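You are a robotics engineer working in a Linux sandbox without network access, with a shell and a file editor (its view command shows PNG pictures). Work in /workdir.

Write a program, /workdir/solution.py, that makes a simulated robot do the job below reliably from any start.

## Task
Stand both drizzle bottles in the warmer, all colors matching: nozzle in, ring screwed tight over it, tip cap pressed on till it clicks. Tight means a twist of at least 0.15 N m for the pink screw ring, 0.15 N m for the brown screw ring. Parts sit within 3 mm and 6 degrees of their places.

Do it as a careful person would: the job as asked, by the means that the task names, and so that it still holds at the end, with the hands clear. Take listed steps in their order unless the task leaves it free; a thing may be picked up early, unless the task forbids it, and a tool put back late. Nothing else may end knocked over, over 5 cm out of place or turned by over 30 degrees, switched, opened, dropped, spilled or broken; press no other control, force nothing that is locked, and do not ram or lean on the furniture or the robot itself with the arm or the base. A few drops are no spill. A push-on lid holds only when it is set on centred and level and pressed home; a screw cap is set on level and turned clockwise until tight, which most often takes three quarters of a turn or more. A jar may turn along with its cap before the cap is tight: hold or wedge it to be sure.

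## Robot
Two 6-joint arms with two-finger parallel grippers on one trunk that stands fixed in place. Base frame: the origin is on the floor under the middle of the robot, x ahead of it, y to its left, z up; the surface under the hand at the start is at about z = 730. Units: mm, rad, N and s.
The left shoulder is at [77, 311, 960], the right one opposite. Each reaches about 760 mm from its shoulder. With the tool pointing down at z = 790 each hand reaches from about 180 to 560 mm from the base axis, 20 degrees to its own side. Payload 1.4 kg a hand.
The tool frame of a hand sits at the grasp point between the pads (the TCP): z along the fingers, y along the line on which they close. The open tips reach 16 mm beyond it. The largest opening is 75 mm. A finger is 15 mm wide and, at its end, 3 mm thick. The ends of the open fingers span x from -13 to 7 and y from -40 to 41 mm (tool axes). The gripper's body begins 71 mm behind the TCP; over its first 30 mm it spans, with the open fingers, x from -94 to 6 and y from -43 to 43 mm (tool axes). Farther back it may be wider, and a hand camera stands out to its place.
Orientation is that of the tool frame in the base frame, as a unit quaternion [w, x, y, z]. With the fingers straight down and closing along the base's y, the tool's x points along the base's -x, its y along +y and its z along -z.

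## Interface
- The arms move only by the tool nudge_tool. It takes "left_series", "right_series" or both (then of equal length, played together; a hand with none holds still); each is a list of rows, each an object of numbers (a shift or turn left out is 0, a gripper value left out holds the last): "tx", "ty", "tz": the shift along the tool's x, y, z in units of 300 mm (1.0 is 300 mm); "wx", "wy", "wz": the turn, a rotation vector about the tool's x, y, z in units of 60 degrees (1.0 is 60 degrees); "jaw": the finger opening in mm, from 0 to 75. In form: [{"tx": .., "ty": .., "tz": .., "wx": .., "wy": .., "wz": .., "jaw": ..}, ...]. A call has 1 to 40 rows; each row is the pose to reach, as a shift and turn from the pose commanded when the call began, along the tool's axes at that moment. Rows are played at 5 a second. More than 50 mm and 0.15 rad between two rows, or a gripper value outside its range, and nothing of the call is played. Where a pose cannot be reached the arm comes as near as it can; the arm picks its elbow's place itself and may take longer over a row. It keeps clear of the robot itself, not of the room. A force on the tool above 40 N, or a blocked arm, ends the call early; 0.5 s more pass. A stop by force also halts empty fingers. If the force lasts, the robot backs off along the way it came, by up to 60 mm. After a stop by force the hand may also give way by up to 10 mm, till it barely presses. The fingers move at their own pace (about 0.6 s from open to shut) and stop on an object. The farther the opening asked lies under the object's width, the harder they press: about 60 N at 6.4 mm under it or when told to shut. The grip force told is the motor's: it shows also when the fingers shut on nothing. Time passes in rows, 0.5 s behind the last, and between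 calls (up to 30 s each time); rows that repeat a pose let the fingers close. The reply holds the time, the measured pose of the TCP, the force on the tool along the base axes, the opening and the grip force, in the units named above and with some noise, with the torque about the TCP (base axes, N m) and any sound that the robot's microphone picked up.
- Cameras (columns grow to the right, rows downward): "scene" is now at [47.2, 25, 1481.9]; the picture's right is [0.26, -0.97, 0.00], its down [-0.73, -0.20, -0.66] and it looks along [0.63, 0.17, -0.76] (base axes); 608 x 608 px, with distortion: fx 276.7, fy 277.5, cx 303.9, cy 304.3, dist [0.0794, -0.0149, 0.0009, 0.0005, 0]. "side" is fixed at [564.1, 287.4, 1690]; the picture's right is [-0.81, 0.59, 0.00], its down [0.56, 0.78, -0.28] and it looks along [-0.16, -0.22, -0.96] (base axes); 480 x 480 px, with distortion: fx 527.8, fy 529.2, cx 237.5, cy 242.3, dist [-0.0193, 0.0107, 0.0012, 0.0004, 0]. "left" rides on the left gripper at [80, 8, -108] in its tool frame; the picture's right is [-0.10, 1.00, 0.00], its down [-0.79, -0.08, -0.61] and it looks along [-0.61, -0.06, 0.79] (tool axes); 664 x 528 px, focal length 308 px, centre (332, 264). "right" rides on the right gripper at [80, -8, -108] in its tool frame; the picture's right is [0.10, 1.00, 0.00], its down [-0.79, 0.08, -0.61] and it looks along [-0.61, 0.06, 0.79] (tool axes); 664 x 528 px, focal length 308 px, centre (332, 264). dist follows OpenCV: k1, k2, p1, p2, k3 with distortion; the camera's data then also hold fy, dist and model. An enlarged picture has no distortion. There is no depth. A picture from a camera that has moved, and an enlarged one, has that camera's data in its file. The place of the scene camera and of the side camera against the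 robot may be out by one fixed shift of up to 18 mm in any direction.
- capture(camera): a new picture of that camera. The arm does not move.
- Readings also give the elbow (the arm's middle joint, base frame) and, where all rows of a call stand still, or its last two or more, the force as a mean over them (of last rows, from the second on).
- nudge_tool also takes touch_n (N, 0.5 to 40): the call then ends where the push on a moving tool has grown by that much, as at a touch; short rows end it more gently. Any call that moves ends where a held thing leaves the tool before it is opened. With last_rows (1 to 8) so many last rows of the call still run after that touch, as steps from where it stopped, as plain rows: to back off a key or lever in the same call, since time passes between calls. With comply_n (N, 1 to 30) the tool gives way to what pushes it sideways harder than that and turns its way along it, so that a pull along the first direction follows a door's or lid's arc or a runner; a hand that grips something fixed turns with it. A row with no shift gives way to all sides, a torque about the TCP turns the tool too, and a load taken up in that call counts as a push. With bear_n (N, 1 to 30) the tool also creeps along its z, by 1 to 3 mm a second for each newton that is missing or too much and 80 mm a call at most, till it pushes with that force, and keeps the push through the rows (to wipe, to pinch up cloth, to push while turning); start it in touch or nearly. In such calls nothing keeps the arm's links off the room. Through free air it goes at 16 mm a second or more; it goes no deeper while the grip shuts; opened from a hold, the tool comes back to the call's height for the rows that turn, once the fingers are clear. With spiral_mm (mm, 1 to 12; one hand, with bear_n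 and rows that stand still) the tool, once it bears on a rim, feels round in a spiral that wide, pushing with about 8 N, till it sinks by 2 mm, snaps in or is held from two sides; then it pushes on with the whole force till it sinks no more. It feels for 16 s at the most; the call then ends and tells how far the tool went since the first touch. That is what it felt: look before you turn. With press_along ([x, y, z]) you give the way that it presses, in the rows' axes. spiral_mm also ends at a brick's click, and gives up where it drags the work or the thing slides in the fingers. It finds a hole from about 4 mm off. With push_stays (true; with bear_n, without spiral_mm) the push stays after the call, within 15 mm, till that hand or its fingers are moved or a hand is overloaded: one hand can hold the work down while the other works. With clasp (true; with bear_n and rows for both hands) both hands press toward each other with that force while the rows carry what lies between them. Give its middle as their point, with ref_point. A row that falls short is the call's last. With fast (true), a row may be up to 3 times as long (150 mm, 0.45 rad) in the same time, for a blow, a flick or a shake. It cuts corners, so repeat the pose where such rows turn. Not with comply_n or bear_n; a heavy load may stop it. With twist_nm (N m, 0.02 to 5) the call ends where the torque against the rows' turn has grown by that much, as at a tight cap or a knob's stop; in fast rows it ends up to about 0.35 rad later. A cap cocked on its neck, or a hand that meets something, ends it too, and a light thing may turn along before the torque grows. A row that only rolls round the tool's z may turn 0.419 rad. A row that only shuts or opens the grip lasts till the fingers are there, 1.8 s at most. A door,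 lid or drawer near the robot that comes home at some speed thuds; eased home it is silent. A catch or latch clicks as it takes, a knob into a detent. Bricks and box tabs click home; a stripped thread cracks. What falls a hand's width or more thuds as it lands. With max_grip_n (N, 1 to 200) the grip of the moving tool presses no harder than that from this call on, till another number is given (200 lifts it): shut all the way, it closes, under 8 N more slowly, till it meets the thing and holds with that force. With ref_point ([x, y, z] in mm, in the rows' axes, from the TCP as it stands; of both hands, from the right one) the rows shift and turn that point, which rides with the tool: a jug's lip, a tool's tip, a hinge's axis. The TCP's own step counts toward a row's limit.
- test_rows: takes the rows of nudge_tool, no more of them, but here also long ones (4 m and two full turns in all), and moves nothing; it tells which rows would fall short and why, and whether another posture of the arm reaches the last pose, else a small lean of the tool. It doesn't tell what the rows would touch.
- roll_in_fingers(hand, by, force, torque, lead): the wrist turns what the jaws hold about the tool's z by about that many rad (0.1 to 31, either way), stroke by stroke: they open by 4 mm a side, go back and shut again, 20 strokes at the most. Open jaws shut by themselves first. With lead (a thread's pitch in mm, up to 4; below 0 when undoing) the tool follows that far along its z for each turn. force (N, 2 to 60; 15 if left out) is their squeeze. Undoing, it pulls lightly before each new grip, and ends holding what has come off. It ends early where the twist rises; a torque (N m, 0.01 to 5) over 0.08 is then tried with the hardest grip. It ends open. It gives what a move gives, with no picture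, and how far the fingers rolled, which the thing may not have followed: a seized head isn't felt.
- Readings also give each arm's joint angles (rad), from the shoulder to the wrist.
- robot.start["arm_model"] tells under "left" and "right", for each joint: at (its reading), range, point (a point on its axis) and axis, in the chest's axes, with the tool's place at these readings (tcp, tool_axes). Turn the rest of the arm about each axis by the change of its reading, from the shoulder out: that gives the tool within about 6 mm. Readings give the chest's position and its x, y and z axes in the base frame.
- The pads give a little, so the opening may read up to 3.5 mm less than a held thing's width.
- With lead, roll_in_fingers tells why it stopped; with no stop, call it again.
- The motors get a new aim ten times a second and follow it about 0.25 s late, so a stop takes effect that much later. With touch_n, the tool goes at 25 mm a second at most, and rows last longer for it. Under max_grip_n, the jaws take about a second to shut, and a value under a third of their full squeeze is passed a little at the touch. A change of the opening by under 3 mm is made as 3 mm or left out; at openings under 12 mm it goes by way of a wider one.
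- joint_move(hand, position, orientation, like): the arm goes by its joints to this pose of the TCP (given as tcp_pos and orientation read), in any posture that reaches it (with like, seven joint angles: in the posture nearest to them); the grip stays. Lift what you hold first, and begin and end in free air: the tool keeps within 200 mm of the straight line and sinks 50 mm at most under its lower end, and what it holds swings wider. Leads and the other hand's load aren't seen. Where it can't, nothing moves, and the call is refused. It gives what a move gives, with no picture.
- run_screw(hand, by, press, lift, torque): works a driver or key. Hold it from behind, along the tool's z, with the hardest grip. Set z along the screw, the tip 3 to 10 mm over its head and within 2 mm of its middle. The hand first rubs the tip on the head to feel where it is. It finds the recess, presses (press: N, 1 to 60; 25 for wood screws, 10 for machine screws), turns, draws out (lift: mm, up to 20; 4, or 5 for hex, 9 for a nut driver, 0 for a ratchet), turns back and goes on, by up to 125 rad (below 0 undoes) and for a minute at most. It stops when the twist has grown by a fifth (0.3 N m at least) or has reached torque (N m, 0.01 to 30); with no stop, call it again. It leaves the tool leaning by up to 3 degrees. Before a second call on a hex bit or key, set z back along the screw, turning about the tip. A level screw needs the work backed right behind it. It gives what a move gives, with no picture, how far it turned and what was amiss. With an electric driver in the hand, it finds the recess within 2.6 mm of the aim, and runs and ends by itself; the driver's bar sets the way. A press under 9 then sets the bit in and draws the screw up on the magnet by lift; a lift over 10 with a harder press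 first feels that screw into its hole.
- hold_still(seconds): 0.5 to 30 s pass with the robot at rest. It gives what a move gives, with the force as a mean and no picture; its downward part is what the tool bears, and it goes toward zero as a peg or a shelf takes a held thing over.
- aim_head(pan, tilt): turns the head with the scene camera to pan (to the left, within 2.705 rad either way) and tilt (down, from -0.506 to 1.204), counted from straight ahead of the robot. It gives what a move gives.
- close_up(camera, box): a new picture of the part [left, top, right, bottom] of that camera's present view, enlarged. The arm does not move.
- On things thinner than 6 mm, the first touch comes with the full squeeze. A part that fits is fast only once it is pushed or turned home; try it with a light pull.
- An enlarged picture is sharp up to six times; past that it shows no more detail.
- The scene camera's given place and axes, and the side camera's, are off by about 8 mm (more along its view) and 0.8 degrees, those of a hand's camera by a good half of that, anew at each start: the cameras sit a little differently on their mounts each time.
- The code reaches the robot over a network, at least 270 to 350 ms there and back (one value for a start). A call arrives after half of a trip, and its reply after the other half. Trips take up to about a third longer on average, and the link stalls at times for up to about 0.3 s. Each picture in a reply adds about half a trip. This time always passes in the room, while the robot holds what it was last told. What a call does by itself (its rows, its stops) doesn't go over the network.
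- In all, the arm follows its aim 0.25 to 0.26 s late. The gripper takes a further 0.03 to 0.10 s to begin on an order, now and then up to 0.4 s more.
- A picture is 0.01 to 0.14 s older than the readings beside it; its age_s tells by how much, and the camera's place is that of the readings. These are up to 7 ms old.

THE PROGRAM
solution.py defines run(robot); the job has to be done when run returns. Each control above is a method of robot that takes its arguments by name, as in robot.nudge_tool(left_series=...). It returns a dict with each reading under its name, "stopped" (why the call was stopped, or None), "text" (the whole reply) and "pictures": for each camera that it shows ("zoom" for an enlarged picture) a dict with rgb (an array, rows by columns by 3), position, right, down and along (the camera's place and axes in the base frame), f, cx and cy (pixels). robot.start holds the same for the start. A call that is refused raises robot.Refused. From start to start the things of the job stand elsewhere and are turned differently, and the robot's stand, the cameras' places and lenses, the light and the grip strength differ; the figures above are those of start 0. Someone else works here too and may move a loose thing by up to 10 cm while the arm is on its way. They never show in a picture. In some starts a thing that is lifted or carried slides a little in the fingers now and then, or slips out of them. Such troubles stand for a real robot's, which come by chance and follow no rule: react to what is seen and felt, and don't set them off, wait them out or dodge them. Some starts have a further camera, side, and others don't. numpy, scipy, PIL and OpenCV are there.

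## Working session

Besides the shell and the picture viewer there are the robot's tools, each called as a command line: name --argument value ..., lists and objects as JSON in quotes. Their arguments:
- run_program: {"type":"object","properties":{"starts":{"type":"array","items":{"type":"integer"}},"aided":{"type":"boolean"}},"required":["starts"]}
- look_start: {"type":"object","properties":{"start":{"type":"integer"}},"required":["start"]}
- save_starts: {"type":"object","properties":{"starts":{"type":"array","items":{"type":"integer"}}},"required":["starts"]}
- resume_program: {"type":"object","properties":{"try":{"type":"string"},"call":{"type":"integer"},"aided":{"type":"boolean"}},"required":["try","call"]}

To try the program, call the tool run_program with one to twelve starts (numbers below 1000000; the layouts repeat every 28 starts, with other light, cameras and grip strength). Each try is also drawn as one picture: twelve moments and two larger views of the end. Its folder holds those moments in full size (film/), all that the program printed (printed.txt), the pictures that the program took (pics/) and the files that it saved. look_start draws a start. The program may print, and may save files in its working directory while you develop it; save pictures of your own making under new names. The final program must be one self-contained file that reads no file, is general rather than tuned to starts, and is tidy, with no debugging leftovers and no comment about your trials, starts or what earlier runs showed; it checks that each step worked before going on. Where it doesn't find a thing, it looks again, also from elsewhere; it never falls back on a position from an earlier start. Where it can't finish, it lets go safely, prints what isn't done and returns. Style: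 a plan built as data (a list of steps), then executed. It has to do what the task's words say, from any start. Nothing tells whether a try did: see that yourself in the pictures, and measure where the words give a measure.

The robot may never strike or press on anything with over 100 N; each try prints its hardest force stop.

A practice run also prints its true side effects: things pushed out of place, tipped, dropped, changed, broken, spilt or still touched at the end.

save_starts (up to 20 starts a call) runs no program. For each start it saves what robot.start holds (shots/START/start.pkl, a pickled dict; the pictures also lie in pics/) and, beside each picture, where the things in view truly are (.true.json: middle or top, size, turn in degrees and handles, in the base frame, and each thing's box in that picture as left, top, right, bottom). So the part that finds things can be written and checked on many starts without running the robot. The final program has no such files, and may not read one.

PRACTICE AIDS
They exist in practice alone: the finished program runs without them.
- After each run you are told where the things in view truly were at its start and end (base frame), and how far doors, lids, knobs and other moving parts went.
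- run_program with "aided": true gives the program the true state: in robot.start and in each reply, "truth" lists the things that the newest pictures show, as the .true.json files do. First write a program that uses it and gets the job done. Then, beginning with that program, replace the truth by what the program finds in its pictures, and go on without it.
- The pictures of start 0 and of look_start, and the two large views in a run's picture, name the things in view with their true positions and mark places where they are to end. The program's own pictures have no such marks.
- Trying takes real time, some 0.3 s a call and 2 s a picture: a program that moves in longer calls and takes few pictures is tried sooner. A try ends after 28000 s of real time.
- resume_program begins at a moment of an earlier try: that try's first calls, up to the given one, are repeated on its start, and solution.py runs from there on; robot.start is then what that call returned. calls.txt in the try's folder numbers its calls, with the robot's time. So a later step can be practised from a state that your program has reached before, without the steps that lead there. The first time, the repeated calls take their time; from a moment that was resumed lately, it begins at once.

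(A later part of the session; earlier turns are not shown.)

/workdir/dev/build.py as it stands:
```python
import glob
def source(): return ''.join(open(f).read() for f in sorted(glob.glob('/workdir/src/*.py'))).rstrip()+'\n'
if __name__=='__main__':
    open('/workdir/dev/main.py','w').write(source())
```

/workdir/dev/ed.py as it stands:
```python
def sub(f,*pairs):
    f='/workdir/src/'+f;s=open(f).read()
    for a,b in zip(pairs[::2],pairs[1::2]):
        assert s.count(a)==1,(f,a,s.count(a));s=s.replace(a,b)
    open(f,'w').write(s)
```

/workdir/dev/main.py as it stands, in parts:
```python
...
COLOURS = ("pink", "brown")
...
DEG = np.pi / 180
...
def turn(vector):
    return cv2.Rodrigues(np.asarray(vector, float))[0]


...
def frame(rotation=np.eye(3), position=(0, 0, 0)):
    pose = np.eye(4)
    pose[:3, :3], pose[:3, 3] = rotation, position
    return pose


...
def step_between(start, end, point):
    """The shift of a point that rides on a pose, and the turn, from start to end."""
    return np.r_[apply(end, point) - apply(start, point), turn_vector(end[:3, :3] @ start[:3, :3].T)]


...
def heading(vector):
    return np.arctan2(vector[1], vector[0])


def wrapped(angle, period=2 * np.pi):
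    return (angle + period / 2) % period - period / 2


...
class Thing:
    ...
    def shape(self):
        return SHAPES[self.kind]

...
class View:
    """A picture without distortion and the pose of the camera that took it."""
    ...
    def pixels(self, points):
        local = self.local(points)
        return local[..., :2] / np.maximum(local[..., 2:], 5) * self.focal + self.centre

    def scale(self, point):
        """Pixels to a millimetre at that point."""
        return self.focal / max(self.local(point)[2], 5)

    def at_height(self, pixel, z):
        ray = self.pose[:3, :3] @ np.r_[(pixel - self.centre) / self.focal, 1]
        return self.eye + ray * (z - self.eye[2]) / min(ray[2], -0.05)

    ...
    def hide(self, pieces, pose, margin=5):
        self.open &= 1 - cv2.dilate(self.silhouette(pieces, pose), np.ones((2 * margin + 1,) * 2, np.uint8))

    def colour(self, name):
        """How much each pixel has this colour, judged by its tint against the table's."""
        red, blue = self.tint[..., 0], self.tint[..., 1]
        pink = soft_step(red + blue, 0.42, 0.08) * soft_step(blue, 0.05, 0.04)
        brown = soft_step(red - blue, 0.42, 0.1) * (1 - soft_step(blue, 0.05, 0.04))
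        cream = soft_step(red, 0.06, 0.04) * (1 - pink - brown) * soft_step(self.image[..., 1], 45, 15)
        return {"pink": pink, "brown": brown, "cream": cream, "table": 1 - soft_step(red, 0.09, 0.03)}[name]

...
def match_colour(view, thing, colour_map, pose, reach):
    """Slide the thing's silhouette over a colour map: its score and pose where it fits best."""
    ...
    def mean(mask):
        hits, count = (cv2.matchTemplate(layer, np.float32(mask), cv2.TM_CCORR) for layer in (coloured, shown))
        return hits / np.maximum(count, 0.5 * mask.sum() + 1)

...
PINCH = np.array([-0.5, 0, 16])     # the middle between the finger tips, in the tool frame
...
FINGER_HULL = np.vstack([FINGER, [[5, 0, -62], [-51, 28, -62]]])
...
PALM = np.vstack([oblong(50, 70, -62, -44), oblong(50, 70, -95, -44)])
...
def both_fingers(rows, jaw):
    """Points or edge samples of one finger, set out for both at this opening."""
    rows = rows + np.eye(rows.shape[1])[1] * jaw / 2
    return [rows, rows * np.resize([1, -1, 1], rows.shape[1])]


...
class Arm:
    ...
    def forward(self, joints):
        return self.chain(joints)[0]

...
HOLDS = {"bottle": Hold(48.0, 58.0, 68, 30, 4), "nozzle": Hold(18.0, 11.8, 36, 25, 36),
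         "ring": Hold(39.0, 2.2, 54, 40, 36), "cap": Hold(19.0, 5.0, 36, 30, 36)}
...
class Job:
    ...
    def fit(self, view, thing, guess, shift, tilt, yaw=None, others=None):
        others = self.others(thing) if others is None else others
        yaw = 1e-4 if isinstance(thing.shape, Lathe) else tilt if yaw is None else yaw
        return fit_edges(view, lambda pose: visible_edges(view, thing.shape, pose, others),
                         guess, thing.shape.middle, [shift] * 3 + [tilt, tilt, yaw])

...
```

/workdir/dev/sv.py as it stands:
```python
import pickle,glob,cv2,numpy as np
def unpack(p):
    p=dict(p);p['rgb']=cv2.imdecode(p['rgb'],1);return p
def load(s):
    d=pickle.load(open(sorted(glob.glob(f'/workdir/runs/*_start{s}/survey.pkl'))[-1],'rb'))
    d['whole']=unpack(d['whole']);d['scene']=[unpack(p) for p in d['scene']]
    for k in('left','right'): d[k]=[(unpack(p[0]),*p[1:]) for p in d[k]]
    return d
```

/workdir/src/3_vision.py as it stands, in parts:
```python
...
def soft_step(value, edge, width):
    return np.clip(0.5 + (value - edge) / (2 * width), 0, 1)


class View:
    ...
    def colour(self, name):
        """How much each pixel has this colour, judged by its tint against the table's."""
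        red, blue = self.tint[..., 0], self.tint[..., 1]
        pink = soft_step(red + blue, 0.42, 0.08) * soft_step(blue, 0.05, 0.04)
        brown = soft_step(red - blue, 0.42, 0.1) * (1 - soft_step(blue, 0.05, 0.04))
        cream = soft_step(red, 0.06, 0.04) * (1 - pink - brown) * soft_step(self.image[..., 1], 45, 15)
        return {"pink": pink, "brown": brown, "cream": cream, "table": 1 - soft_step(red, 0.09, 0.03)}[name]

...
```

```bash
cd /workdir && sed -e "s/'size': [^]]*\], //; s/'name': //; s/'centre': //" runs/014_start0/dbg.txt | cut -c1-200; cat > dev/mv.py <<'EOF'
import pickle,sys,numpy as np
def moves(f):
    f=open(f,'rb');o=[]
    while True:
        try:o.append(pickle.load(f))
        except EOFError:return o
if __name__=='__main__':
    np.set_printoptions(precision=0,suppress=True,linewidth=220,formatter={'float':lambda x:'%3.0f'%x})
    for d in moves(sys.argv[1])[int(sys.argv[2]):int(sys.argv[3])]:
        print(d['call'],'want',np.clip(1e3*(d['goal']-d['q0']),-99,99),'miss',1e3*(d['goal']-d['q1']),'lead',1e3*(d['a1']-d['bend']-d['q1']))
EOF
python3 dev/mv.py runs/014_start0/moves.pkl 0 45
```

```text
353    fit brown ring (sight_seated) q=0.91 n=107 at [501.4 128.7 836.5] moved [ 0.8  2.8 -0.7] [-0.2  0.2 -0. ] lean 0.3
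356    settle [3.2 2.8 2.1] -> [-1.5  0.2 -0.3] [ 0.1  0.4 -0.1] in 3
360 to 0 [-0.4  0.  -0.6] [ 0.  0. -0.] F [ 1.6 -0.8  3.3] M [0.06, -0.04, -0.01] 37.5 yaws 135.0 -147.0 123.0 [487.0, 169.0, 752.0]
362 to 1 [-0.6  0.5 -1.3] [ 0.1  0.1 -0.7] F [-0.3 -0.6  3.1] M [0.11, -0.02, 0.03] 37.5 yaws 134.0 -148.0 123.0 [487.0, 169.0, 752.0]
364 to 2 [-0.5  0.3 -0.5] [ 0.   0.  -1.4] F [ 2.1 -1.4  2. ] M [0.09, -0.01, 0.04] 37.5 yaws 133.0 -149.0 123.0 [487.0, 169.0, 752.0]
366 to 3 [-0.6  0.3 -0.9] [ 0.   0.  -1.7] F [ 1.3 -1.6  3.3] M [0.17, 0.03, 0.18] 37.5 yaws 133.0 -149.0 123.0 [487.0, 169.0, 752.0]
368 to 4 [-0.3  0.5 -0.6] [ 0.   0.  -2.6] F [ 1.2 -1.6  0.3] M [0.09, 0.0, 0.18] 37.5 yaws 132.0 -150.0 123.0 [487.0, 169.0, 752.0]
370 to 5 [-0.1  0.4 -0.4] [-0.2 -0.2 -3.1] F [ 2.1 -2.5  1.5] M [0.12, 0.0, 0.27] 37.5 yaws 132.0 -150.0 123.0 [487.0, 169.0, 752.0]
372 to 6 [-0.2  0.4 -1. ] [-0.2  0.1 -3.8] F [-2.6 -0.4  0.2] M [0.09, -0.13, 0.34] 37.5 yaws 131.0 -150.0 123.0 [487.0, 169.0, 752.0]
374 to 7 [ 0.2  0.4 -0.2] [-0.2  0.  -4.5] F [ 1.1 -2.   0.1] M [0.09, -0.09, 0.39] 37.5 yaws 130.0 -150.0 123.0 [487.0, 169.0, 752.0]
376 to 8 [ 0.1  0.4 -0.4] [-0.3  0.  -5.5] F [ 1.2 -2.5  0.8] M [0.13, -0.09, 0.47] 37.5 yaws 130.0 -150.0 122.0 [487.0, 169.0, 752.0]
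378 to 9 [ 0.   0.3 -0.4] [-0.3 -0.  -6.1] F [ 1.5 -2.9  0.9] M [0.12, -0.08, 0.5] 37.5 yaws 129.0 -150.0 122.0 [487.0, 169.0, 752.0]
380 to 10 [-0.1  0.1 -0.9] [-0.3  0.  -6.8] F [ 0.1 -2.5  2.1] M [0.14, -0.1, 0.53] 37.5 yaws 128.0 -150.0 122.0 [487.0, 169.0, 752.0]
382 to 11 [-0.2 -0.1 -0.5] [-0.3  0.1 -7.6] F [ 2.7 -3.3  1.1] M [0.08, -0.18, 0.53] 37.5 yaws 128.0 -150.0 122.0 [487.0, 169.0, 752.0]
384 to 12 [-0.3 -0.2 -0.5] [-0.5 -0.2 -8.5] F [ 1.9 -3.   0.8] M [0.15, -0.1, 0.59] 37.5 yaws 127.0 -150.0 122.0 [487.0, 169.0, 752.0]
386 to 15 [-0.8 -0.4 -1.6] [ -0.8   0.3 -11.5] F [-3.  -0.9  0.9] M [0.03, -0.06, 0.56] 37.8 yaws 126.0 -151.0 122.0 [486.0, 169.0, 752.0]
388 to 18 [-1.6 -0.8 -0.8] [ -0.9   0.5 -14.4] F [ 0.2 -2.5  0.2] M [0.0, -0.02, 0.58] 37.8 yaws 125.0 -151.0 121.0 [486.0, 169.0, 752.0]
390 to 21 [-1.8 -1.  -1.3] [ -1.1   0.6 -17.4] F [-1.2 -1.6  0.2] M [0.05, 0.0, 0.56] 38.1 yaws 124.0 -151.0 121.0 [486.0, 169.0, 752.0]
392 to 24 [-1.3 -1.2 -1.5] [ -1.1   0.4 -20.6] F [-2.5 -0.9  0.7] M [0.04, 0.01, 0.52] 38.1 yaws 124.0 -151.0 121.0 [486.0, 169.0, 752.0]
394 to 27 [-1.2 -1.4 -1.7] [ -1.    0.3 -23.9] F [-2.7 -0.7  1.4] M [-0.01, 0.03, 0.48] 38.1 yaws 123.0 -151.0 121.0 [486.0, 169.0, 752.0]
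396 to 30 [-0.8 -1.8 -1.5] [ -0.7   0.3 -27.2] F [-1.4 -0.9  1.2] M [0.02, -0.01, 0.4] 38.1 yaws 123.0 -152.0 121.0 [486.0, 169.0, 752.0]
398 to 33 [-0.3 -2.1 -1.7] [ -0.5   0.1 -31.2] F [-0.7 -1.4  1. ] M [0.0, 0.03, 0.3] 37.5 yaws 123.0 -152.0 121.0 [486.0, 169.0, 752.0]
400 to 36 [ 0.4 -2.9 -1.5] [ -0.7  -0.3 -34.7] F [-1.6 -1.1  0.9] M [0.03, 0.04, 0.21] 37.2 yaws 123.0 -152.0 121.0 [486.0, 169.0, 752.0]
402 to 39 [ 0.6 -3.  -1.6] [ -1.   -0.  -36.2] F [-2.9 -1.6  0.9] M [0.08, -0.09, 0.49] 37.2 yaws 123.0 -152.0 121.0 [486.0, 169.0, 752.0]
405 truth {'brown screw ring', [509.0, 131.0, 844.0], 'yaw': 123.0, 'tilt': 0, 'foot_top_z': [836.0, 852.0]}
405 truth {'brown drizzle bottle', [509.0, 131.0, 792.0], 'yaw': -151.0, 'tilt': 0, 'foot_top_z': [738.0, 846.0]}
405 truth {'bottle warmer', [486.0, 169.0, 752.0], 'yaw': 121.0, 'tilt': 0, 'foot_top_z': [730.0, 775.0]}
290 want [ 99  99 -99 -99   1  -0] miss [ -1   2  14 -12  -6 -10] lead [  3   8  19 -14   2  -3]
291 want [-17   2   3  -1 -13 -25] miss [ -3  -1   3  -2  -1  -2] lead [ -7  13  10  -6  -8  -7]
292 want [ 12 -11  26 -15   6  12] miss [  3 -10  12 -11  -1  -3] lead [  6 -28  20 -15   5   4]
293 want [  3  -4   4  -9  -1  -2] miss [ -2  -1   4  -3  -2  -1] lead [  2 -21  14  -9   2  -7]
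294 want [ -1   5  -7   2  -2  -1] miss [ -1  -0   6  -4   1  -1] lead [  1  12  -7   4  -6  -7]
295 want [  1  -5  20 -13   2   1] miss [ -1   2 -10   6  -5   1] lead [  0 -18   3  -1   1  -6]
296 want [ -7  25 -38  12  -8  -5] miss [ -1   6   3  -4  -0   1] lead [ -6  19  -9   6  -8  -5]
297 want [  5 -17  29  -7   3   7] miss [  0  -5  -4   3  -0  -4] lead [  3 -24   7  -3   4   2]
298 want [ -6  -6  -9   9  -2  -9] miss [  1   5  -5  -0   2   0] lead [ -4 -16 -17   9  -6  -6]
299 want [ 14  -1  11 -10   7  12] miss [ -1   4  -4   5   1   1] lead [  2 -15   4   0   5   6]
300 want [-11  12 -19  12  -3  -8] miss [ -5   8  -7  -2  -1  -2] lead [-10  23 -21   8  -7  -8]
301 want [ -0  94 -99  33   2   3] miss [  0   3  -6   4   1   3] lead [ -7  20 -22  13  -6  -4]
302 want [ -9 -70  92 -21  -3  -5] miss [  3  -2   6  -8  -1  -0] lead [ -3 -18  12 -10  -6  -6]
303 want [ 14 -11  24 -16   4   9] miss [  2  -4   7  -8   1   0] lead [  4 -21  14 -13   5   5]
304 want [ -1  -1   7 -12  -0  -2] miss [ -0  -1   2  -5   1   3] lead [  3 -19  12 -12   6  -3]
305 want [ 75  99 -99  99  99  99] miss [  2  -6   8  -2   3   4] lead [  5  11  -8   7   8   9]
306 want [ 17  16 -29  20   4  20] miss [  1 -11  22  -9   5   2] lead [  5   4   8  -1  12   9]
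307 want [-15 -34  62 -34   5 -15] miss [  0 -14  13  -9   2  -2] lead [ -5 -35  25 -19  11  -5]
308 want [ -3 -13   6  -4   2  -5] miss [ -1  -7   5  -2   1  -4] lead [ -6 -29  18 -14  11  -9]
309 want [  1 -19  32 -16   2  -2] miss [  2 -11  19 -10   1  -2] lead [ -4 -35  34 -22  11  -8]
310 want [  4  16 -38  21   2   1] miss [ -1  -2  11   2  -1   4] lead [  3   9   1   6  10  -3]
311 want [ 16  15  -4   8   0  23] miss [  2  -6  20  -9  -4  -1] lead [  6   4  12  -4   6   6]
312 want [-18 -41  78 -42  -4 -23] miss [  2  -6   8  -4  -1   3] lead [ -3 -32  26 -19  -5  -3]
313 want [  3 -14  21  -7  -1   5] miss [ -2   7  -9   6  -1  -2] lead [  2 -19   9 -10  -5   5]
314 want [ -6  14 -15   3  -1  -6] miss [ -0   9  -6  -1  -1  -1] lead [ -4  17 -11   2  -6  -6]
315 want [ -2   8 -13   7  -1  -3] miss [ -1   3  -3   3  -1  -3] lead [ -5  14 -11   5  -6  -8]
316 want [ -2 -46  73 -25  -1  -5] miss [ -1  -6   5  -4  -0  -5] lead [ -6 -29  20 -18  -6 -11]
317 want [  4  55 -85  28  -0   1] miss [ -1  -7  20  -8   3   3] lead [  3   3  11  -5  -3  -5]
318 want [  1 -12  15   2   3   5] miss [  1  -4  -2  -2  -2   0] lead [  3 -29  16  -1   8   6]
319 want [  3   2   0  -8  -2   4] miss [  0   1  -2   6   0   2] lead [  3  -5  14 -10  -5   7]
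321 want [-99  -7   6   5 -99 -99] miss [  1 -10  15  -7  -7  -5] lead [ -5  -2   9  -6 -12 -12]
322 want [-15  25 -26   7  -8 -22] miss [  1  -3  17  -6  -3   3] lead [ -4   3  13  -7 -10  -6]
323 want [ 15 -38  57 -17  -2  18] miss [  6  -4   0   1   4   7] lead [  9 -30  18 -15  -4  13]
324 want [  6   4 -11   5   4   7] miss [ -3   4  -8   7  -3  -3] lead [  3   8 -11   4   6   5]
325 want [ -4 -12  33 -18  -3  -4] miss [  1   3 -12   9  -0   3] lead [ -3 -22   5  -6  -7  -5]
326 want [  4   8 -25  16  -0   6] miss [ -1   5  -2   2   2   2] lead [  3  11  -7   2  -5   9]
327 want [  8  45 -99  67   2  12] miss [  3  17 -28  25  -2  -0] lead [  7  26 -34  26   6   8]
328 want [ -8 -20  60 -20  -2 -12] miss [ -2  -8   3  -1  -2   2] lead [ -5 -31  17 -13   4  -5]
329 want [  2  -4  12 -17  -2   6] miss [ -3   2   2  -1   1   3] lead [  1 -23  18 -14  -6  11]
330 want [ -7  16 -27  16   0  -1] miss [ -1  15 -26  17   0  -2] lead [ -6  25 -33  20  -5   7]
331 want [  1   1 -11  15   0  -1] miss [  4  -8  10  -3   2  -1] lead [ -2   4   1   2  -3   6]
332 want [  3 -15  51 -36   2  -2] miss [ -3   5 -23  10  -5   0] lead [  1 -19  -7  -3   3  -5]
333 want [  0  17 -72  45  -4   4] miss [  1   5  -3   2   0  -3] lead [  2  16 -10   7  -6   5]
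334 want [  2  12   4 -11   0  -2] miss [  0   6 -20  11  -0   2] lead [  3  18  -6   1  -7  -3]
335 want [-11 -10  -0  13  -1 -10] miss [ -2   3  -0   2   2  -6] lead [ -6 -18  -6   8  -5 -10]
```

```bash
cd /workdir && python3 - <<'EOF'
import sys;sys.path.insert(0,'dev')
import numpy as np,pickle
from mv import moves
from main import *
job=pickle.load(open('runs/013_start0/screwed.pkl','rb'))[0];L=job.left
np.set_printoptions(precision=1,suppress=True,linewidth=220,formatter={'float':lambda x:'%4.1f'%x})
M=moves('runs/014_start0/moves.pkl')[:60]
E=np.array([step_between(L.forward(d['q1']),L.forward(d['goal']),PINCH)[:3] for d in M])
for k in range(4): print('rms',np.sqrt((E[15*k+1:15*k+15]**2).mean(0)),'max',abs(E[15*k+1:15*k+15]).max(0),'q',M[15*k+2]['q1'])
for d,e in list(zip(M,E))[45:60]:
    print(d['call'],'want',np.clip(1e3*(d['goal']-d['q0']),-99,99).round().astype(int),'miss',(1e3*(d['goal']-d['q1'])).round().astype(int),'lead',(1e3*(d['a1']-d['bend']-d['q1'])).round().astype(int),e)
print(M[59]['lead']*1e3)
EOF
```

```text
rms [ 0.9  1.0  1.6] max [ 2.8  1.8  3.5] q [ 0.4  0.5  1.3  0.8  1.6 -0.0]
rms [ 1.1  0.9  1.7] max [ 2.3  1.6  3.5] q [ 0.5  0.8  0.8  1.4  2.0  1.5]
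rms [ 1.2  0.9  2.1] max [ 2.5  1.7  4.0] q [ 0.3  0.8  0.8  1.4  1.1 -1.5]
rms [ 1.0  1.3  1.3] max [ 1.9  2.5  3.0] q [ 0.8  0.6  1.8  0.4  1.6 -0.0]
336 want [ 99 -99  99 -99  99  99] miss [-2 -2 -5  0  4 -7] lead [ 1 13  7 -8  9 -1] [ 2.9 -0.5  2.3]
337 want [  9 -20  57 -45   7   2] miss [ 4 -1 -1 -5  2  3] lead [  6 -20   9 -13   8   7] [ 0.3 -2.5  0.9]
338 want [ -4  16 -64  42  -1  -5] miss [ 2  1  2 -2 -1 -1] lead [-3 16 -8  4  6 -8] [-1.1 -0.0 -1.2]
339 want [ 0  2  7 -6 -2 -3] miss [  1   2 -11  12   5   2] lead [-2 17 -1  2 -1 -5] [ 0.9 -0.1  1.4]
340 want [  3   5 -11   9   6   5] miss [-1 -3 -1 -4 -1 -2] lead [  3  12 -11   2   7   4] [ 1.5 -1.0  1.8]
341 want [ -1   3 -10  -1  -1  -3] miss [ 2  0 -2 -2  0  1] lead [ -2  14 -12   0   6  -6] [ 0.0 -1.6  0.5]
342 want [-21  21 -42  18  -8 -20] miss [ 0 -2 -1  4 -3  2] lead [ -3  13 -12   8  -8  -5] [-0.7 -0.2  0.7]
343 want [ 19 -26  39 -13   3  20] miss [-1  0  3  2 -1  1] lead [  3 -20  11  -6   6   7] [-1.2  1.3 -0.9]
344 want [-2  0 10 -5 -1  0] miss [ 1  3  0  1  2 -3] lead [ -2 -17   9  -7  -3   3] [-0.3  0.5 -1.2]
345 want [ 2  7 -8  4  3 -2] miss [-3  3 -5 -2 -2  1] lead [  1  17 -16   5   5  -5] [ 1.9 -0.6  0.1]
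346 want [  1 -11   1   7   0   5] miss [-1 -4  5  0 -1 -4] lead [  1 -23  -8   6   5   1] [-0.5  1.4  0.3]
347 want [ 10  16  65 -80   3   7] miss [ 2 -1  3 -6  0  4] lead [  4  14  11 -14   4   7] [-0.5 -1.3 -0.1]
348 want [-15 -17 -50  63  -6 -13] miss [-1  3  7 -4  1  2] lead [ -4 -17  -4   1  -4  -4] [-1.3  1.8 -3.0]
349 want [3 0 5 1 2 5] miss [-1  1  4 -2  0  0] lead [  2 -16  14   0   6   5] [-0.7  1.2 -1.5]
350 want [-9  1  8 -5 -3 -8] miss [-1  2  6 -4  1 -3] lead [ -5 -14  18 -14  -4  -8] [-0.5  1.7 -2.0]
[[-4.0 -19.2 -7.3 -11.6 -4.3 -6.3]
 [ 2.2 14.9 14.0  3.1  6.5  4.6]]
```

```bash
cd /workdir && cat > dev/t4.py <<'EOF'
import sys,time;sys.path.insert(0,'/workdir/dev')
from sv import *
from main import *
np.set_printoptions(precision=2,suppress=True,linewidth=200)
NAME={'warmer':'bottle warmer','bottle':'%s drizzle bottle','nozzle':'%s nozzle','ring':'%s screw ring','cap':'%s tip cap'}
def tr(d,t):
    n=NAME[t.kind];return d['truth'][n%t.colour if '%' in n else n]
YAWS={'warmer':np.arange(0,180,15)*DEG,'bottle':np.arange(0,90,30)*DEG}
def cands(job,view,thing,doubt):
    cm,trials=view.colour(thing.colour),[]
    for cell in np.ndindex(3,3):
        middle=view.at_height((np.array(cell)+.5)*view.size/3,thing.foot_z+thing.shape.middle[2])
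        reach=view.size.max()/5/view.scale(middle)
        trials+=[match_colour(view,thing,cm,frame(turn(Z*y),middle-thing.shape.middle),reach) for y in YAWS.get(thing.kind,[0])]
    out=[]
    for s,g in sorted(trials,key=lambda t:-t[0]):
        if s<.25 or len(out)>2: break
        if any(norm(g[:3,3]-o[3][:3,3])<20 for o in out): continue
        s2,g2=max((match_colour(view,thing,cm,g@frame(turn(Z*a*DEG)),12) for a in ((-7,0,7) if thing.kind in YAWS else (0,))),key=lambda t:t[0])
        f=job.fit(view,thing,g2,3+100*doubt,doubt,6*DEG)
        out.append((s2,f.quality,f.count,g,f.pose))
    return out
class J(Job):
    def __init__(s):
        s.warmer=Thing('warmer','cream');s.parts={(k,c):Thing(k,c) for k in HOLDS for c in COLOURS};s.things=[s.warmer,*s.parts.values()]
if __name__=='__main__':
  R=[]
  for s in map(int,sys.argv[2:]):
    d=load(s);w=View(d['whole']);g=np.mgrid[300:700:20,-200:300:20,730:731].reshape(3,-1).T
    tint=np.median(w.tint[tuple(w.pixels(g)[:,::-1].astype(int).T)],0)
    views=[('s%d'%i,View(p,None,tint),1*DEG) for i,p in enumerate(d['scene'][:3])]
    for k in('left','right'):
        for i,(p,pose,t,tool) in enumerate(d[k]):
            v=View(p,pose,t);v.hide(both_fingers(FINGER_HULL,75)+[PALM],tool);views.append((k[0]+str(i),v,3.5*DEG))
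    job=J()
    for name,v,doubt in views:
        for t in job.things:
            t0=time.time();x=tr(d,t);c=np.array(x['centre'])
            px=v.pixels(c);inview=(px>30).all() and (px<v.size-30).all()
            for o in cands(job,v,t,doubt):
                R.append((s,name,t.kind,t.colour,o[0],o[1],o[2],norm(o[3][:2,3]-c[:2]),np.degrees(wrapped(heading(o[4][:3,0])-x['yaw']*DEG,np.pi if t.kind=='warmer' else np.pi/2)),inview,time.time()-t0,*(o[3][:2,3]-c[:2])))
  pickle.dump(R,open(sys.argv[1],'wb'))
EOF
(OMP_NUM_THREADS=1 python3 dev/t4.py /tmp/r1.pkl 1 2 3 4 5 6 & OMP_NUM_THREADS=1 python3 dev/t4.py /tmp/r2.pkl 7 8 9 10 11 12; wait) 2>&1 | tail -5
cat > dev/t5.py <<'EOF'
import pickle,numpy as np,collections
R=pickle.load(open('/tmp/r1.pkl','rb'))+pickle.load(open('/tmp/r2.pkl','rb'))
for cam in 's','lr':
  for k in 'warmer','bottle','nozzle','ring','cap':
    r=[x for x in R if x[2]==k and x[1][0] in cam];T=[x for x in r if x[7]<42];F=[x for x in r if x[7]>=42]
    best={}
    for x in T:
        key=(x[0],x[3])
        if key not in best or x[4]+x[5]>best[key][4]+best[key][5]: best[key]=x
    b=sorted(best.values(),key=lambda x:x[4]+x[5])
    print(cam,k,len(b),'maxerr %.0f'%max(x[7] for x in b),'yaw %.0f'%max(abs(x[8]) for x in b),'t %.1f'%np.mean([x[10] for x in r]),'worst true',[(x[0],x[1],x[3][0],'%.2f %.2f'%x[4:6]) for x in b[:4]])
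    print('      best false',[(x[0],x[1],x[3][0],'%.2f %.2f d%.0f'%(x[4],x[5],x[7])) for x in sorted(F,key=lambda x:-x[4]-x[5])[:5]])
EOF
python3 dev/t5.py
```

```text
s warmer 12 maxerr 39 yaw 1 t 0.5 worst true [(3, 's0', 'c', '0.70 0.92'), (4, 's0', 'c', '0.97 0.84'), (12, 's0', 'c', '0.95 0.89'), (5, 's0', 'c', '0.96 0.90')]
      best false [(6, 's0', 'c', '0.67 0.42 d251'), (8, 's0', 'c', '0.65 0.41 d192'), (2, 's0', 'c', '0.60 0.45 d186'), (9, 's0', 'c', '0.66 0.39 d72'), (4, 's0', 'c', '0.68 0.34 d73')]
s bottle 24 maxerr 32 yaw 4 t 0.2 worst true [(2, 's2', 'b', '0.61 0.80'), (3, 's2', 'p', '0.60 0.84'), (4, 's2', 'b', '0.62 0.86'), (3, 's2', 'b', '0.65 0.91')]
      best false [(5, 's2', 'p', '0.85 0.95 d45'), (5, 's2', 'b', '0.69 0.92 d56'), (2, 's2', 'p', '0.40 0.35 d71'), (7, 's0', 'b', '0.25 0.42 d454'), (9, 's1', 'p', '0.29 0.32 d522')]
s nozzle 24 maxerr 25 yaw 23 t 0.1 worst true [(4, 's1', 'p', '0.93 0.67'), (3, 's1', 'b', '0.76 0.85'), (12, 's1', 'p', '0.93 0.70'), (11, 's1', 'p', '0.94 0.72')]
      best false [(3, 's0', 'b', '0.58 0.49 d89'), (5, 's0', 'p', '0.58 0.44 d375'), (9, 's1', 'p', '0.62 0.34 d69'), (8, 's1', 'p', '0.63 0.30 d78'), (2, 's1', 'p', '0.61 0.31 d76')]
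s ring 24 maxerr 25 yaw 23 t 0.1 worst true [(3, 's1', 'b', '0.53 0.94'), (4, 's1', 'b', '0.57 0.90'), (2, 's0', 'b', '0.58 0.90'), (7, 's1', 'b', '0.56 0.92')]
      best false [(6, 's2', 'b', '0.48 0.55 d596'), (2, 's0', 'p', '0.40 0.59 d493'), (1, 's0', 'p', '0.43 0.55 d550'), (5, 's0', 'p', '0.63 0.35 d512'), (5, 's2', 'p', '0.45 0.52 d577')]
s cap 22 maxerr 25 yaw 23 t 0.1 worst true [(4, 's1', 'b', '0.54 0.82'), (7, 's1', 'b', '0.55 0.82'), (9, 's1', 'b', '0.56 0.81'), (11, 's1', 'b', '0.55 0.82')]
      best false [(2, 's0', 'b', '0.70 0.44 d68'), (6, 's1', 'b', '0.57 0.55 d108'), (10, 's1', 'b', '0.54 0.56 d78'), (2, 's1', 'b', '0.54 0.56 d67'), (7, 's1', 'p', '0.50 0.59 d72')]
lr warmer 12 maxerr 41 yaw 6 t 0.4 worst true [(8, 'l1', 'c', '0.71 0.88'), (7, 'l1', 'c', '0.78 0.93'), (1, 'l1', 'c', '0.83 0.89'), (5, 'l1', 'c', '0.93 0.84')]
      best false [(12, 'l0', 'c', '0.92 0.93 d46'), (4, 'l1', 'c', '0.82 0.86 d43'), (11, 'l1', 'c', '0.69 0.90 d49'), (9, 'l0', 'c', '0.84 0.73 d98'), (8, 'l0', 'c', '0.60 0.94 d50')]
lr bottle 24 maxerr 40 yaw 6 t 0.2 worst true [(4, 'l0', 'b', '0.68 0.85'), (1, 'l0', 'b', '0.75 0.81'), (2, 'l0', 'b', '0.71 0.85'), (3, 'l0', 'b', '0.74 0.82')]
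      best false [(12, 'l0', 'b', '0.71 0.95 d59'), (6, 'l1', 'p', '0.38 0.50 d421'), (7, 'l1', 'b', '0.32 0.46 d469'), (5, 'l1', 'p', '0.40 0.38 d44'), (7, 'l1', 'p', '0.41 0.35 d379')]
lr nozzle 24 maxerr 34 yaw 23 t 0.2 worst true [(7, 'l1', 'p', '0.85 0.62'), (9, 'r0', 'b', '0.78 0.75'), (4, 'r0', 'b', '0.73 0.80'), (8, 'r0', 'b', '0.74 0.87')]
      best false [(8, 'l1', 'b', '0.89 0.88 d63'), (12, 'l1', 'b', '0.87 0.88 d54'), (7, 'r0', 'p', '0.85 0.80 d48'), (10, 'l1', 'p', '0.75 0.56 d72'), (11, 'l1', 'p', '0.65 0.62 d89')]
lr ring 24 maxerr 30 yaw 23 t 0.1 worst true [(12, 'r0', 'b', '0.49 0.93'), (8, 'r0', 'b', '0.53 0.92'), (3, 'r0', 'b', '0.56 0.92'), (9, 'r0', 'b', '0.58 0.93')]
      best false [(9, 'l1', 'b', '0.70 0.95 d60'), (12, 'l1', 'b', '0.71 0.95 d49'), (8, 'l1', 'b', '0.67 0.95 d60'), (8, 'l1', 'p', '0.51 0.93 d72'), (12, 'l1', 'b', '0.75 0.61 d117')]
lr cap 23 maxerr 41 yaw 23 t 0.1 worst true [(12, 'r0', 'b', '0.47 0.80'), (8, 'r0', 'b', '0.49 0.78'), (9, 'r0', 'b', '0.51 0.86'), (5, 'l1', 'b', '0.62 0.79')]
      best false [(12, 'l1', 'p', '0.84 0.75 d63'), (12, 'l1', 'b', '0.75 0.83 d71'), (9, 'l1', 'p', '0.76 0.78 d78'), (5, 'l1', 'p', '0.73 0.77 d43'), (3, 'l1', 'p', '0.70 0.71 d49')]
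```

```bash
cd /workdir && python3 - <<'EOF'
import sys;sys.path.insert(0,'dev')
from t4 import *
R=pickle.load(open('/tmp/r1.pkl','rb'))+pickle.load(open('/tmp/r2.pkl','rb'))
print([s for s in range(1,13) if not any(x[0]==s and x[1][0]=='s' and x[2]=='cap' and x[3]=='brown' and x[7]<42 for x in R)])
for s in (3,5,9): print(s,[(x[2][0],int(x[11]),int(x[12])) for x in R if x[0]==s and x[1][0]=='s' and x[4]+x[5]>1.45])
rows=[]
for s in (3,4,2,12):
    d=load(s);w=View(d['whole']);g=np.mgrid[300:700:20,-200:300:20,730:731].reshape(3,-1).T
    tint=np.median(w.tint[tuple(w.pixels(g)[:,::-1].astype(int).T)],0)
    v=View(d['scene'][1],None,tint) if s!=12 else View(*d['right'][0][:3])
    c=v.pixels(np.array(d['truth']['nozzle tray']['centre'])).astype(int);sl=np.s_[max(c[1]-150,0):c[1]+150,max(c[0]-220,0):c[0]+220]
    f=lambda a:cv2.resize(np.uint8(np.clip(np.dstack([a]*3) if a.ndim==2 else a,0,255))[sl],(440,300))
    rows.append(np.hstack([f(v.image[...,::-1]),f(v.colour('brown')*255),f(v.tint[...,0]*300),f(128+v.tint[...,1]*400)]))
cv2.imwrite('/tmp/a.jpg',np.vstack(rows))
EOF
```

```text
[2, 3]
3 [('w', 2, 11), ('w', 23, 13), ('n', 10, 18), ('n', 12, 19), ('r', 11, 22), ('r', 13, 18), ('c', 11, 20), ('b', 19, 13), ('b', -9, -3)]
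5 [('w', 4, 16), ('n', 5, 15), ('r', 7, 15), ('n', 5, 14), ('n', 4, 15), ('r', 4, 14), ('r', 7, 14), ('c', 5, 14), ('b', 7, 22), ('b', 25, 36), ('b', 9, 24), ('b', 34, 44)]
9 [('w', -15, -4), ('b', -11, 0), ('n', -10, -4), ('n', -10, -4), ('r', -11, -5), ('r', -9, -4), ('c', -9, -5), ('b', -8, 0), ('b', -10, 2), ('b', 7, 14)]
```

View /tmp/a.jpg

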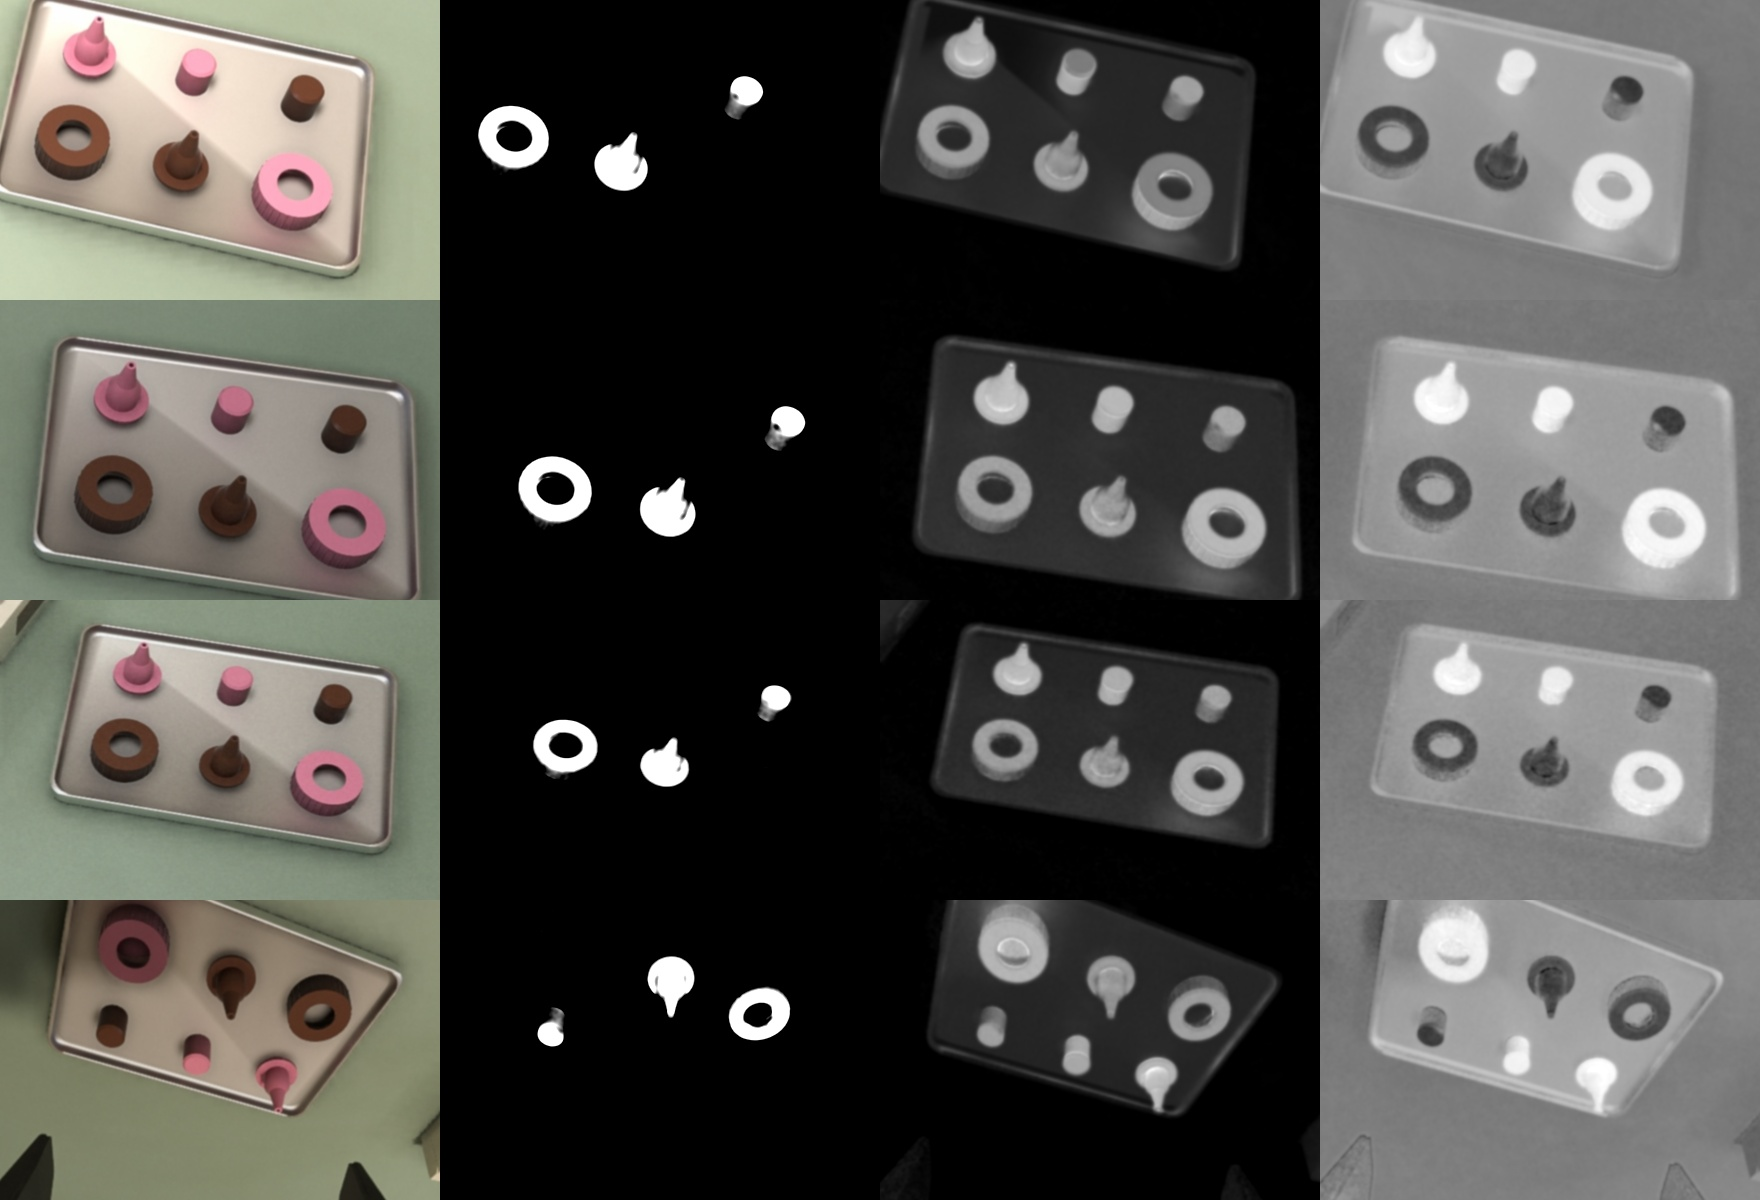

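```bash
cd /workdir && python3 - <<'EOF'
import sys;sys.path.insert(0,'dev')
from ed import sub
sub('3_vision.py','''        red, blue = self.tint[..., 0], self.tint[..., 1]
        pink = soft_step(red + blue, 0.42, 0.08) * soft_step(blue, 0.05, 0.04)
        brown = soft_step(red - blue, 0.42, 0.1) * (1 - soft_step(blue, 0.05, 0.04))
        cream = soft_step(red, 0.06, 0.04) * (1 - pink - brown) * soft_step(self.image[..., 1], 45, 15)
''','''        red, blue, green = self.tint[..., 0], self.tint[..., 1], self.image[..., 1]
        light, bluish = green / np.percentile(green, 80), soft_step(blue, 0.1, 0.03)
        pink = soft_step(red + blue, 0.44, 0.08) * bluish
        brown = soft_step(red - 0.45 * light, 0.12, 0.05) * (1 - bluish) * (1 - soft_step(light, 0.7, 0.1))
        cream = soft_step(red, 0.06, 0.04) * (1 - pink - brown) * soft_step(light, 0.3, 0.1)
''')
EOF
python3 dev/build.py; python3 - <<'EOF'
import sys;sys.path.insert(0,'/workdir/dev')
from t4 import *
for s in (5,9):
    d=load(s);w=View(d['whole']);g=np.mgrid[300:700:20,-200:300:20,730:731].reshape(3,-1).T
    tint=np.median(w.tint[tuple(w.pixels(g)[:,::-1].astype(int).T)],0);job=J()
    for i in range(3):
        p=d['scene'][i];v=View(p,None,tint);print(s,i,np.array(p['position']),np.array(p['along']),p['cx'],p['cy'],p['f'])
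        for t in job.things:
            for o in cands(job,v,t,DEG):
                c=np.array(tr(d,t)['centre'])
                if o[0]+o[1]>1.3: print('   ',t,'%.2f %.2f'%o[:2],o[3][:2,3]-c[:2],o[4][:3,3]-np.r_[c[:2],734])
EOF
```

```text
5 0 [  37.4   16.9 1468.9] [ 0.53  0.11 -0.84] 366.1 326.7 1330.9
    cream warmer 0.96 0.90 [ 4.5  16.44] [ 1.44 15.35  4.22]
    pink nozzle 0.94 0.76 [ 5.03 15.08] [ 5.18 15.15 -0.05]
    brown ring 0.78 0.94 [ 5.03 15.73] [ 4.04 15.53  1.3 ]
5 1 [  37.4   16.9 1468.9] [ 0.53  0.11 -0.84] -59.2 252.8 1321.1
    pink nozzle 0.94 0.76 [ 5.53 14.92] [ 4.7  15.21  0.72]
    brown nozzle 0.91 0.89 [ 4.6  14.83] [ 4.69 15.14 -1.33]
    pink ring 0.80 0.91 [ 4.41 14.75] [ 2.43 15.52  1.66]
    brown ring 0.77 0.92 [ 5.09 15.5 ] [ 4.15 15.57  1.13]
    pink cap 0.91 0.79 [ 5.23 14.79] [ 6.87 14.69 -3.21]
    brown cap 0.83 0.82 [ 4.31 14.41] [ 9.38 13.24 -7.94]
5 2 [  37.4   16.9 1468.9] [ 0.53  0.11 -0.84] 746.6 392.4 1334.8
    pink bottle 0.85 0.95 [ 7.79 22.26] [ 3.39 16.17  7.07]
    pink bottle 0.84 0.95 [25.76 36.29] [ 3.44 16.21  6.99]
    brown bottle 0.83 0.92 [ 6.93 22.95] [ 5.47 18.7   5.56]
    brown bottle 0.65 0.74 [32.71 44.75] [ 5.27 20.47  3.91]
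9 0 [  37.4   17.  1468.8] [ 0.53  0.11 -0.84] 362.4 326.3 1266.2
    cream warmer 0.97 0.94 [-15.86  -4.48] [-15.83  -4.38   3.27]
    pink bottle 0.82 0.91 [-8.8   0.36] [-13.36  -2.38   4.08]
9 1 [  37.4   17.  1468.8] [ 0.53  0.11 -0.84] -47.7 255.2 1282.0
    pink nozzle 0.92 0.76 [-9.49 -4.8 ] [-10.28  -4.27   0.07]
    brown nozzle 0.91 0.89 [-10.64  -4.83] [-9.59 -5.22 -2.5 ]
    pink ring 0.77 0.93 [-11.32  -5.63] [-13.51  -4.23   2.5 ]
    brown ring 0.79 0.91 [-9.95 -4.53] [-10.39  -4.45  -0.63]
    pink cap 0.91 0.79 [-9.79 -5.77] [-6.74 -6.93 -5.64]
    brown cap 0.83 0.81 [-10.87  -5.26] [-5.66 -8.05 -9.15]
9 2 [  37.4   17.  1468.8] [ 0.53  0.11 -0.84] 731.4 386.5 1283.0
    pink bottle 0.82 0.88 [-10.88  -0.3 ] [-14.09  -2.81   5.18]
    pink bottle 0.53 0.89 [22.88 18.29] [-12.77  -1.88   3.48]
    brown bottle 0.92 0.96 [-10.33   0.25] [-12.54  -1.35   2.9 ]
    brown bottle 0.85 0.96 [ 7.9  10.55] [-12.5   -1.32   2.83]
```

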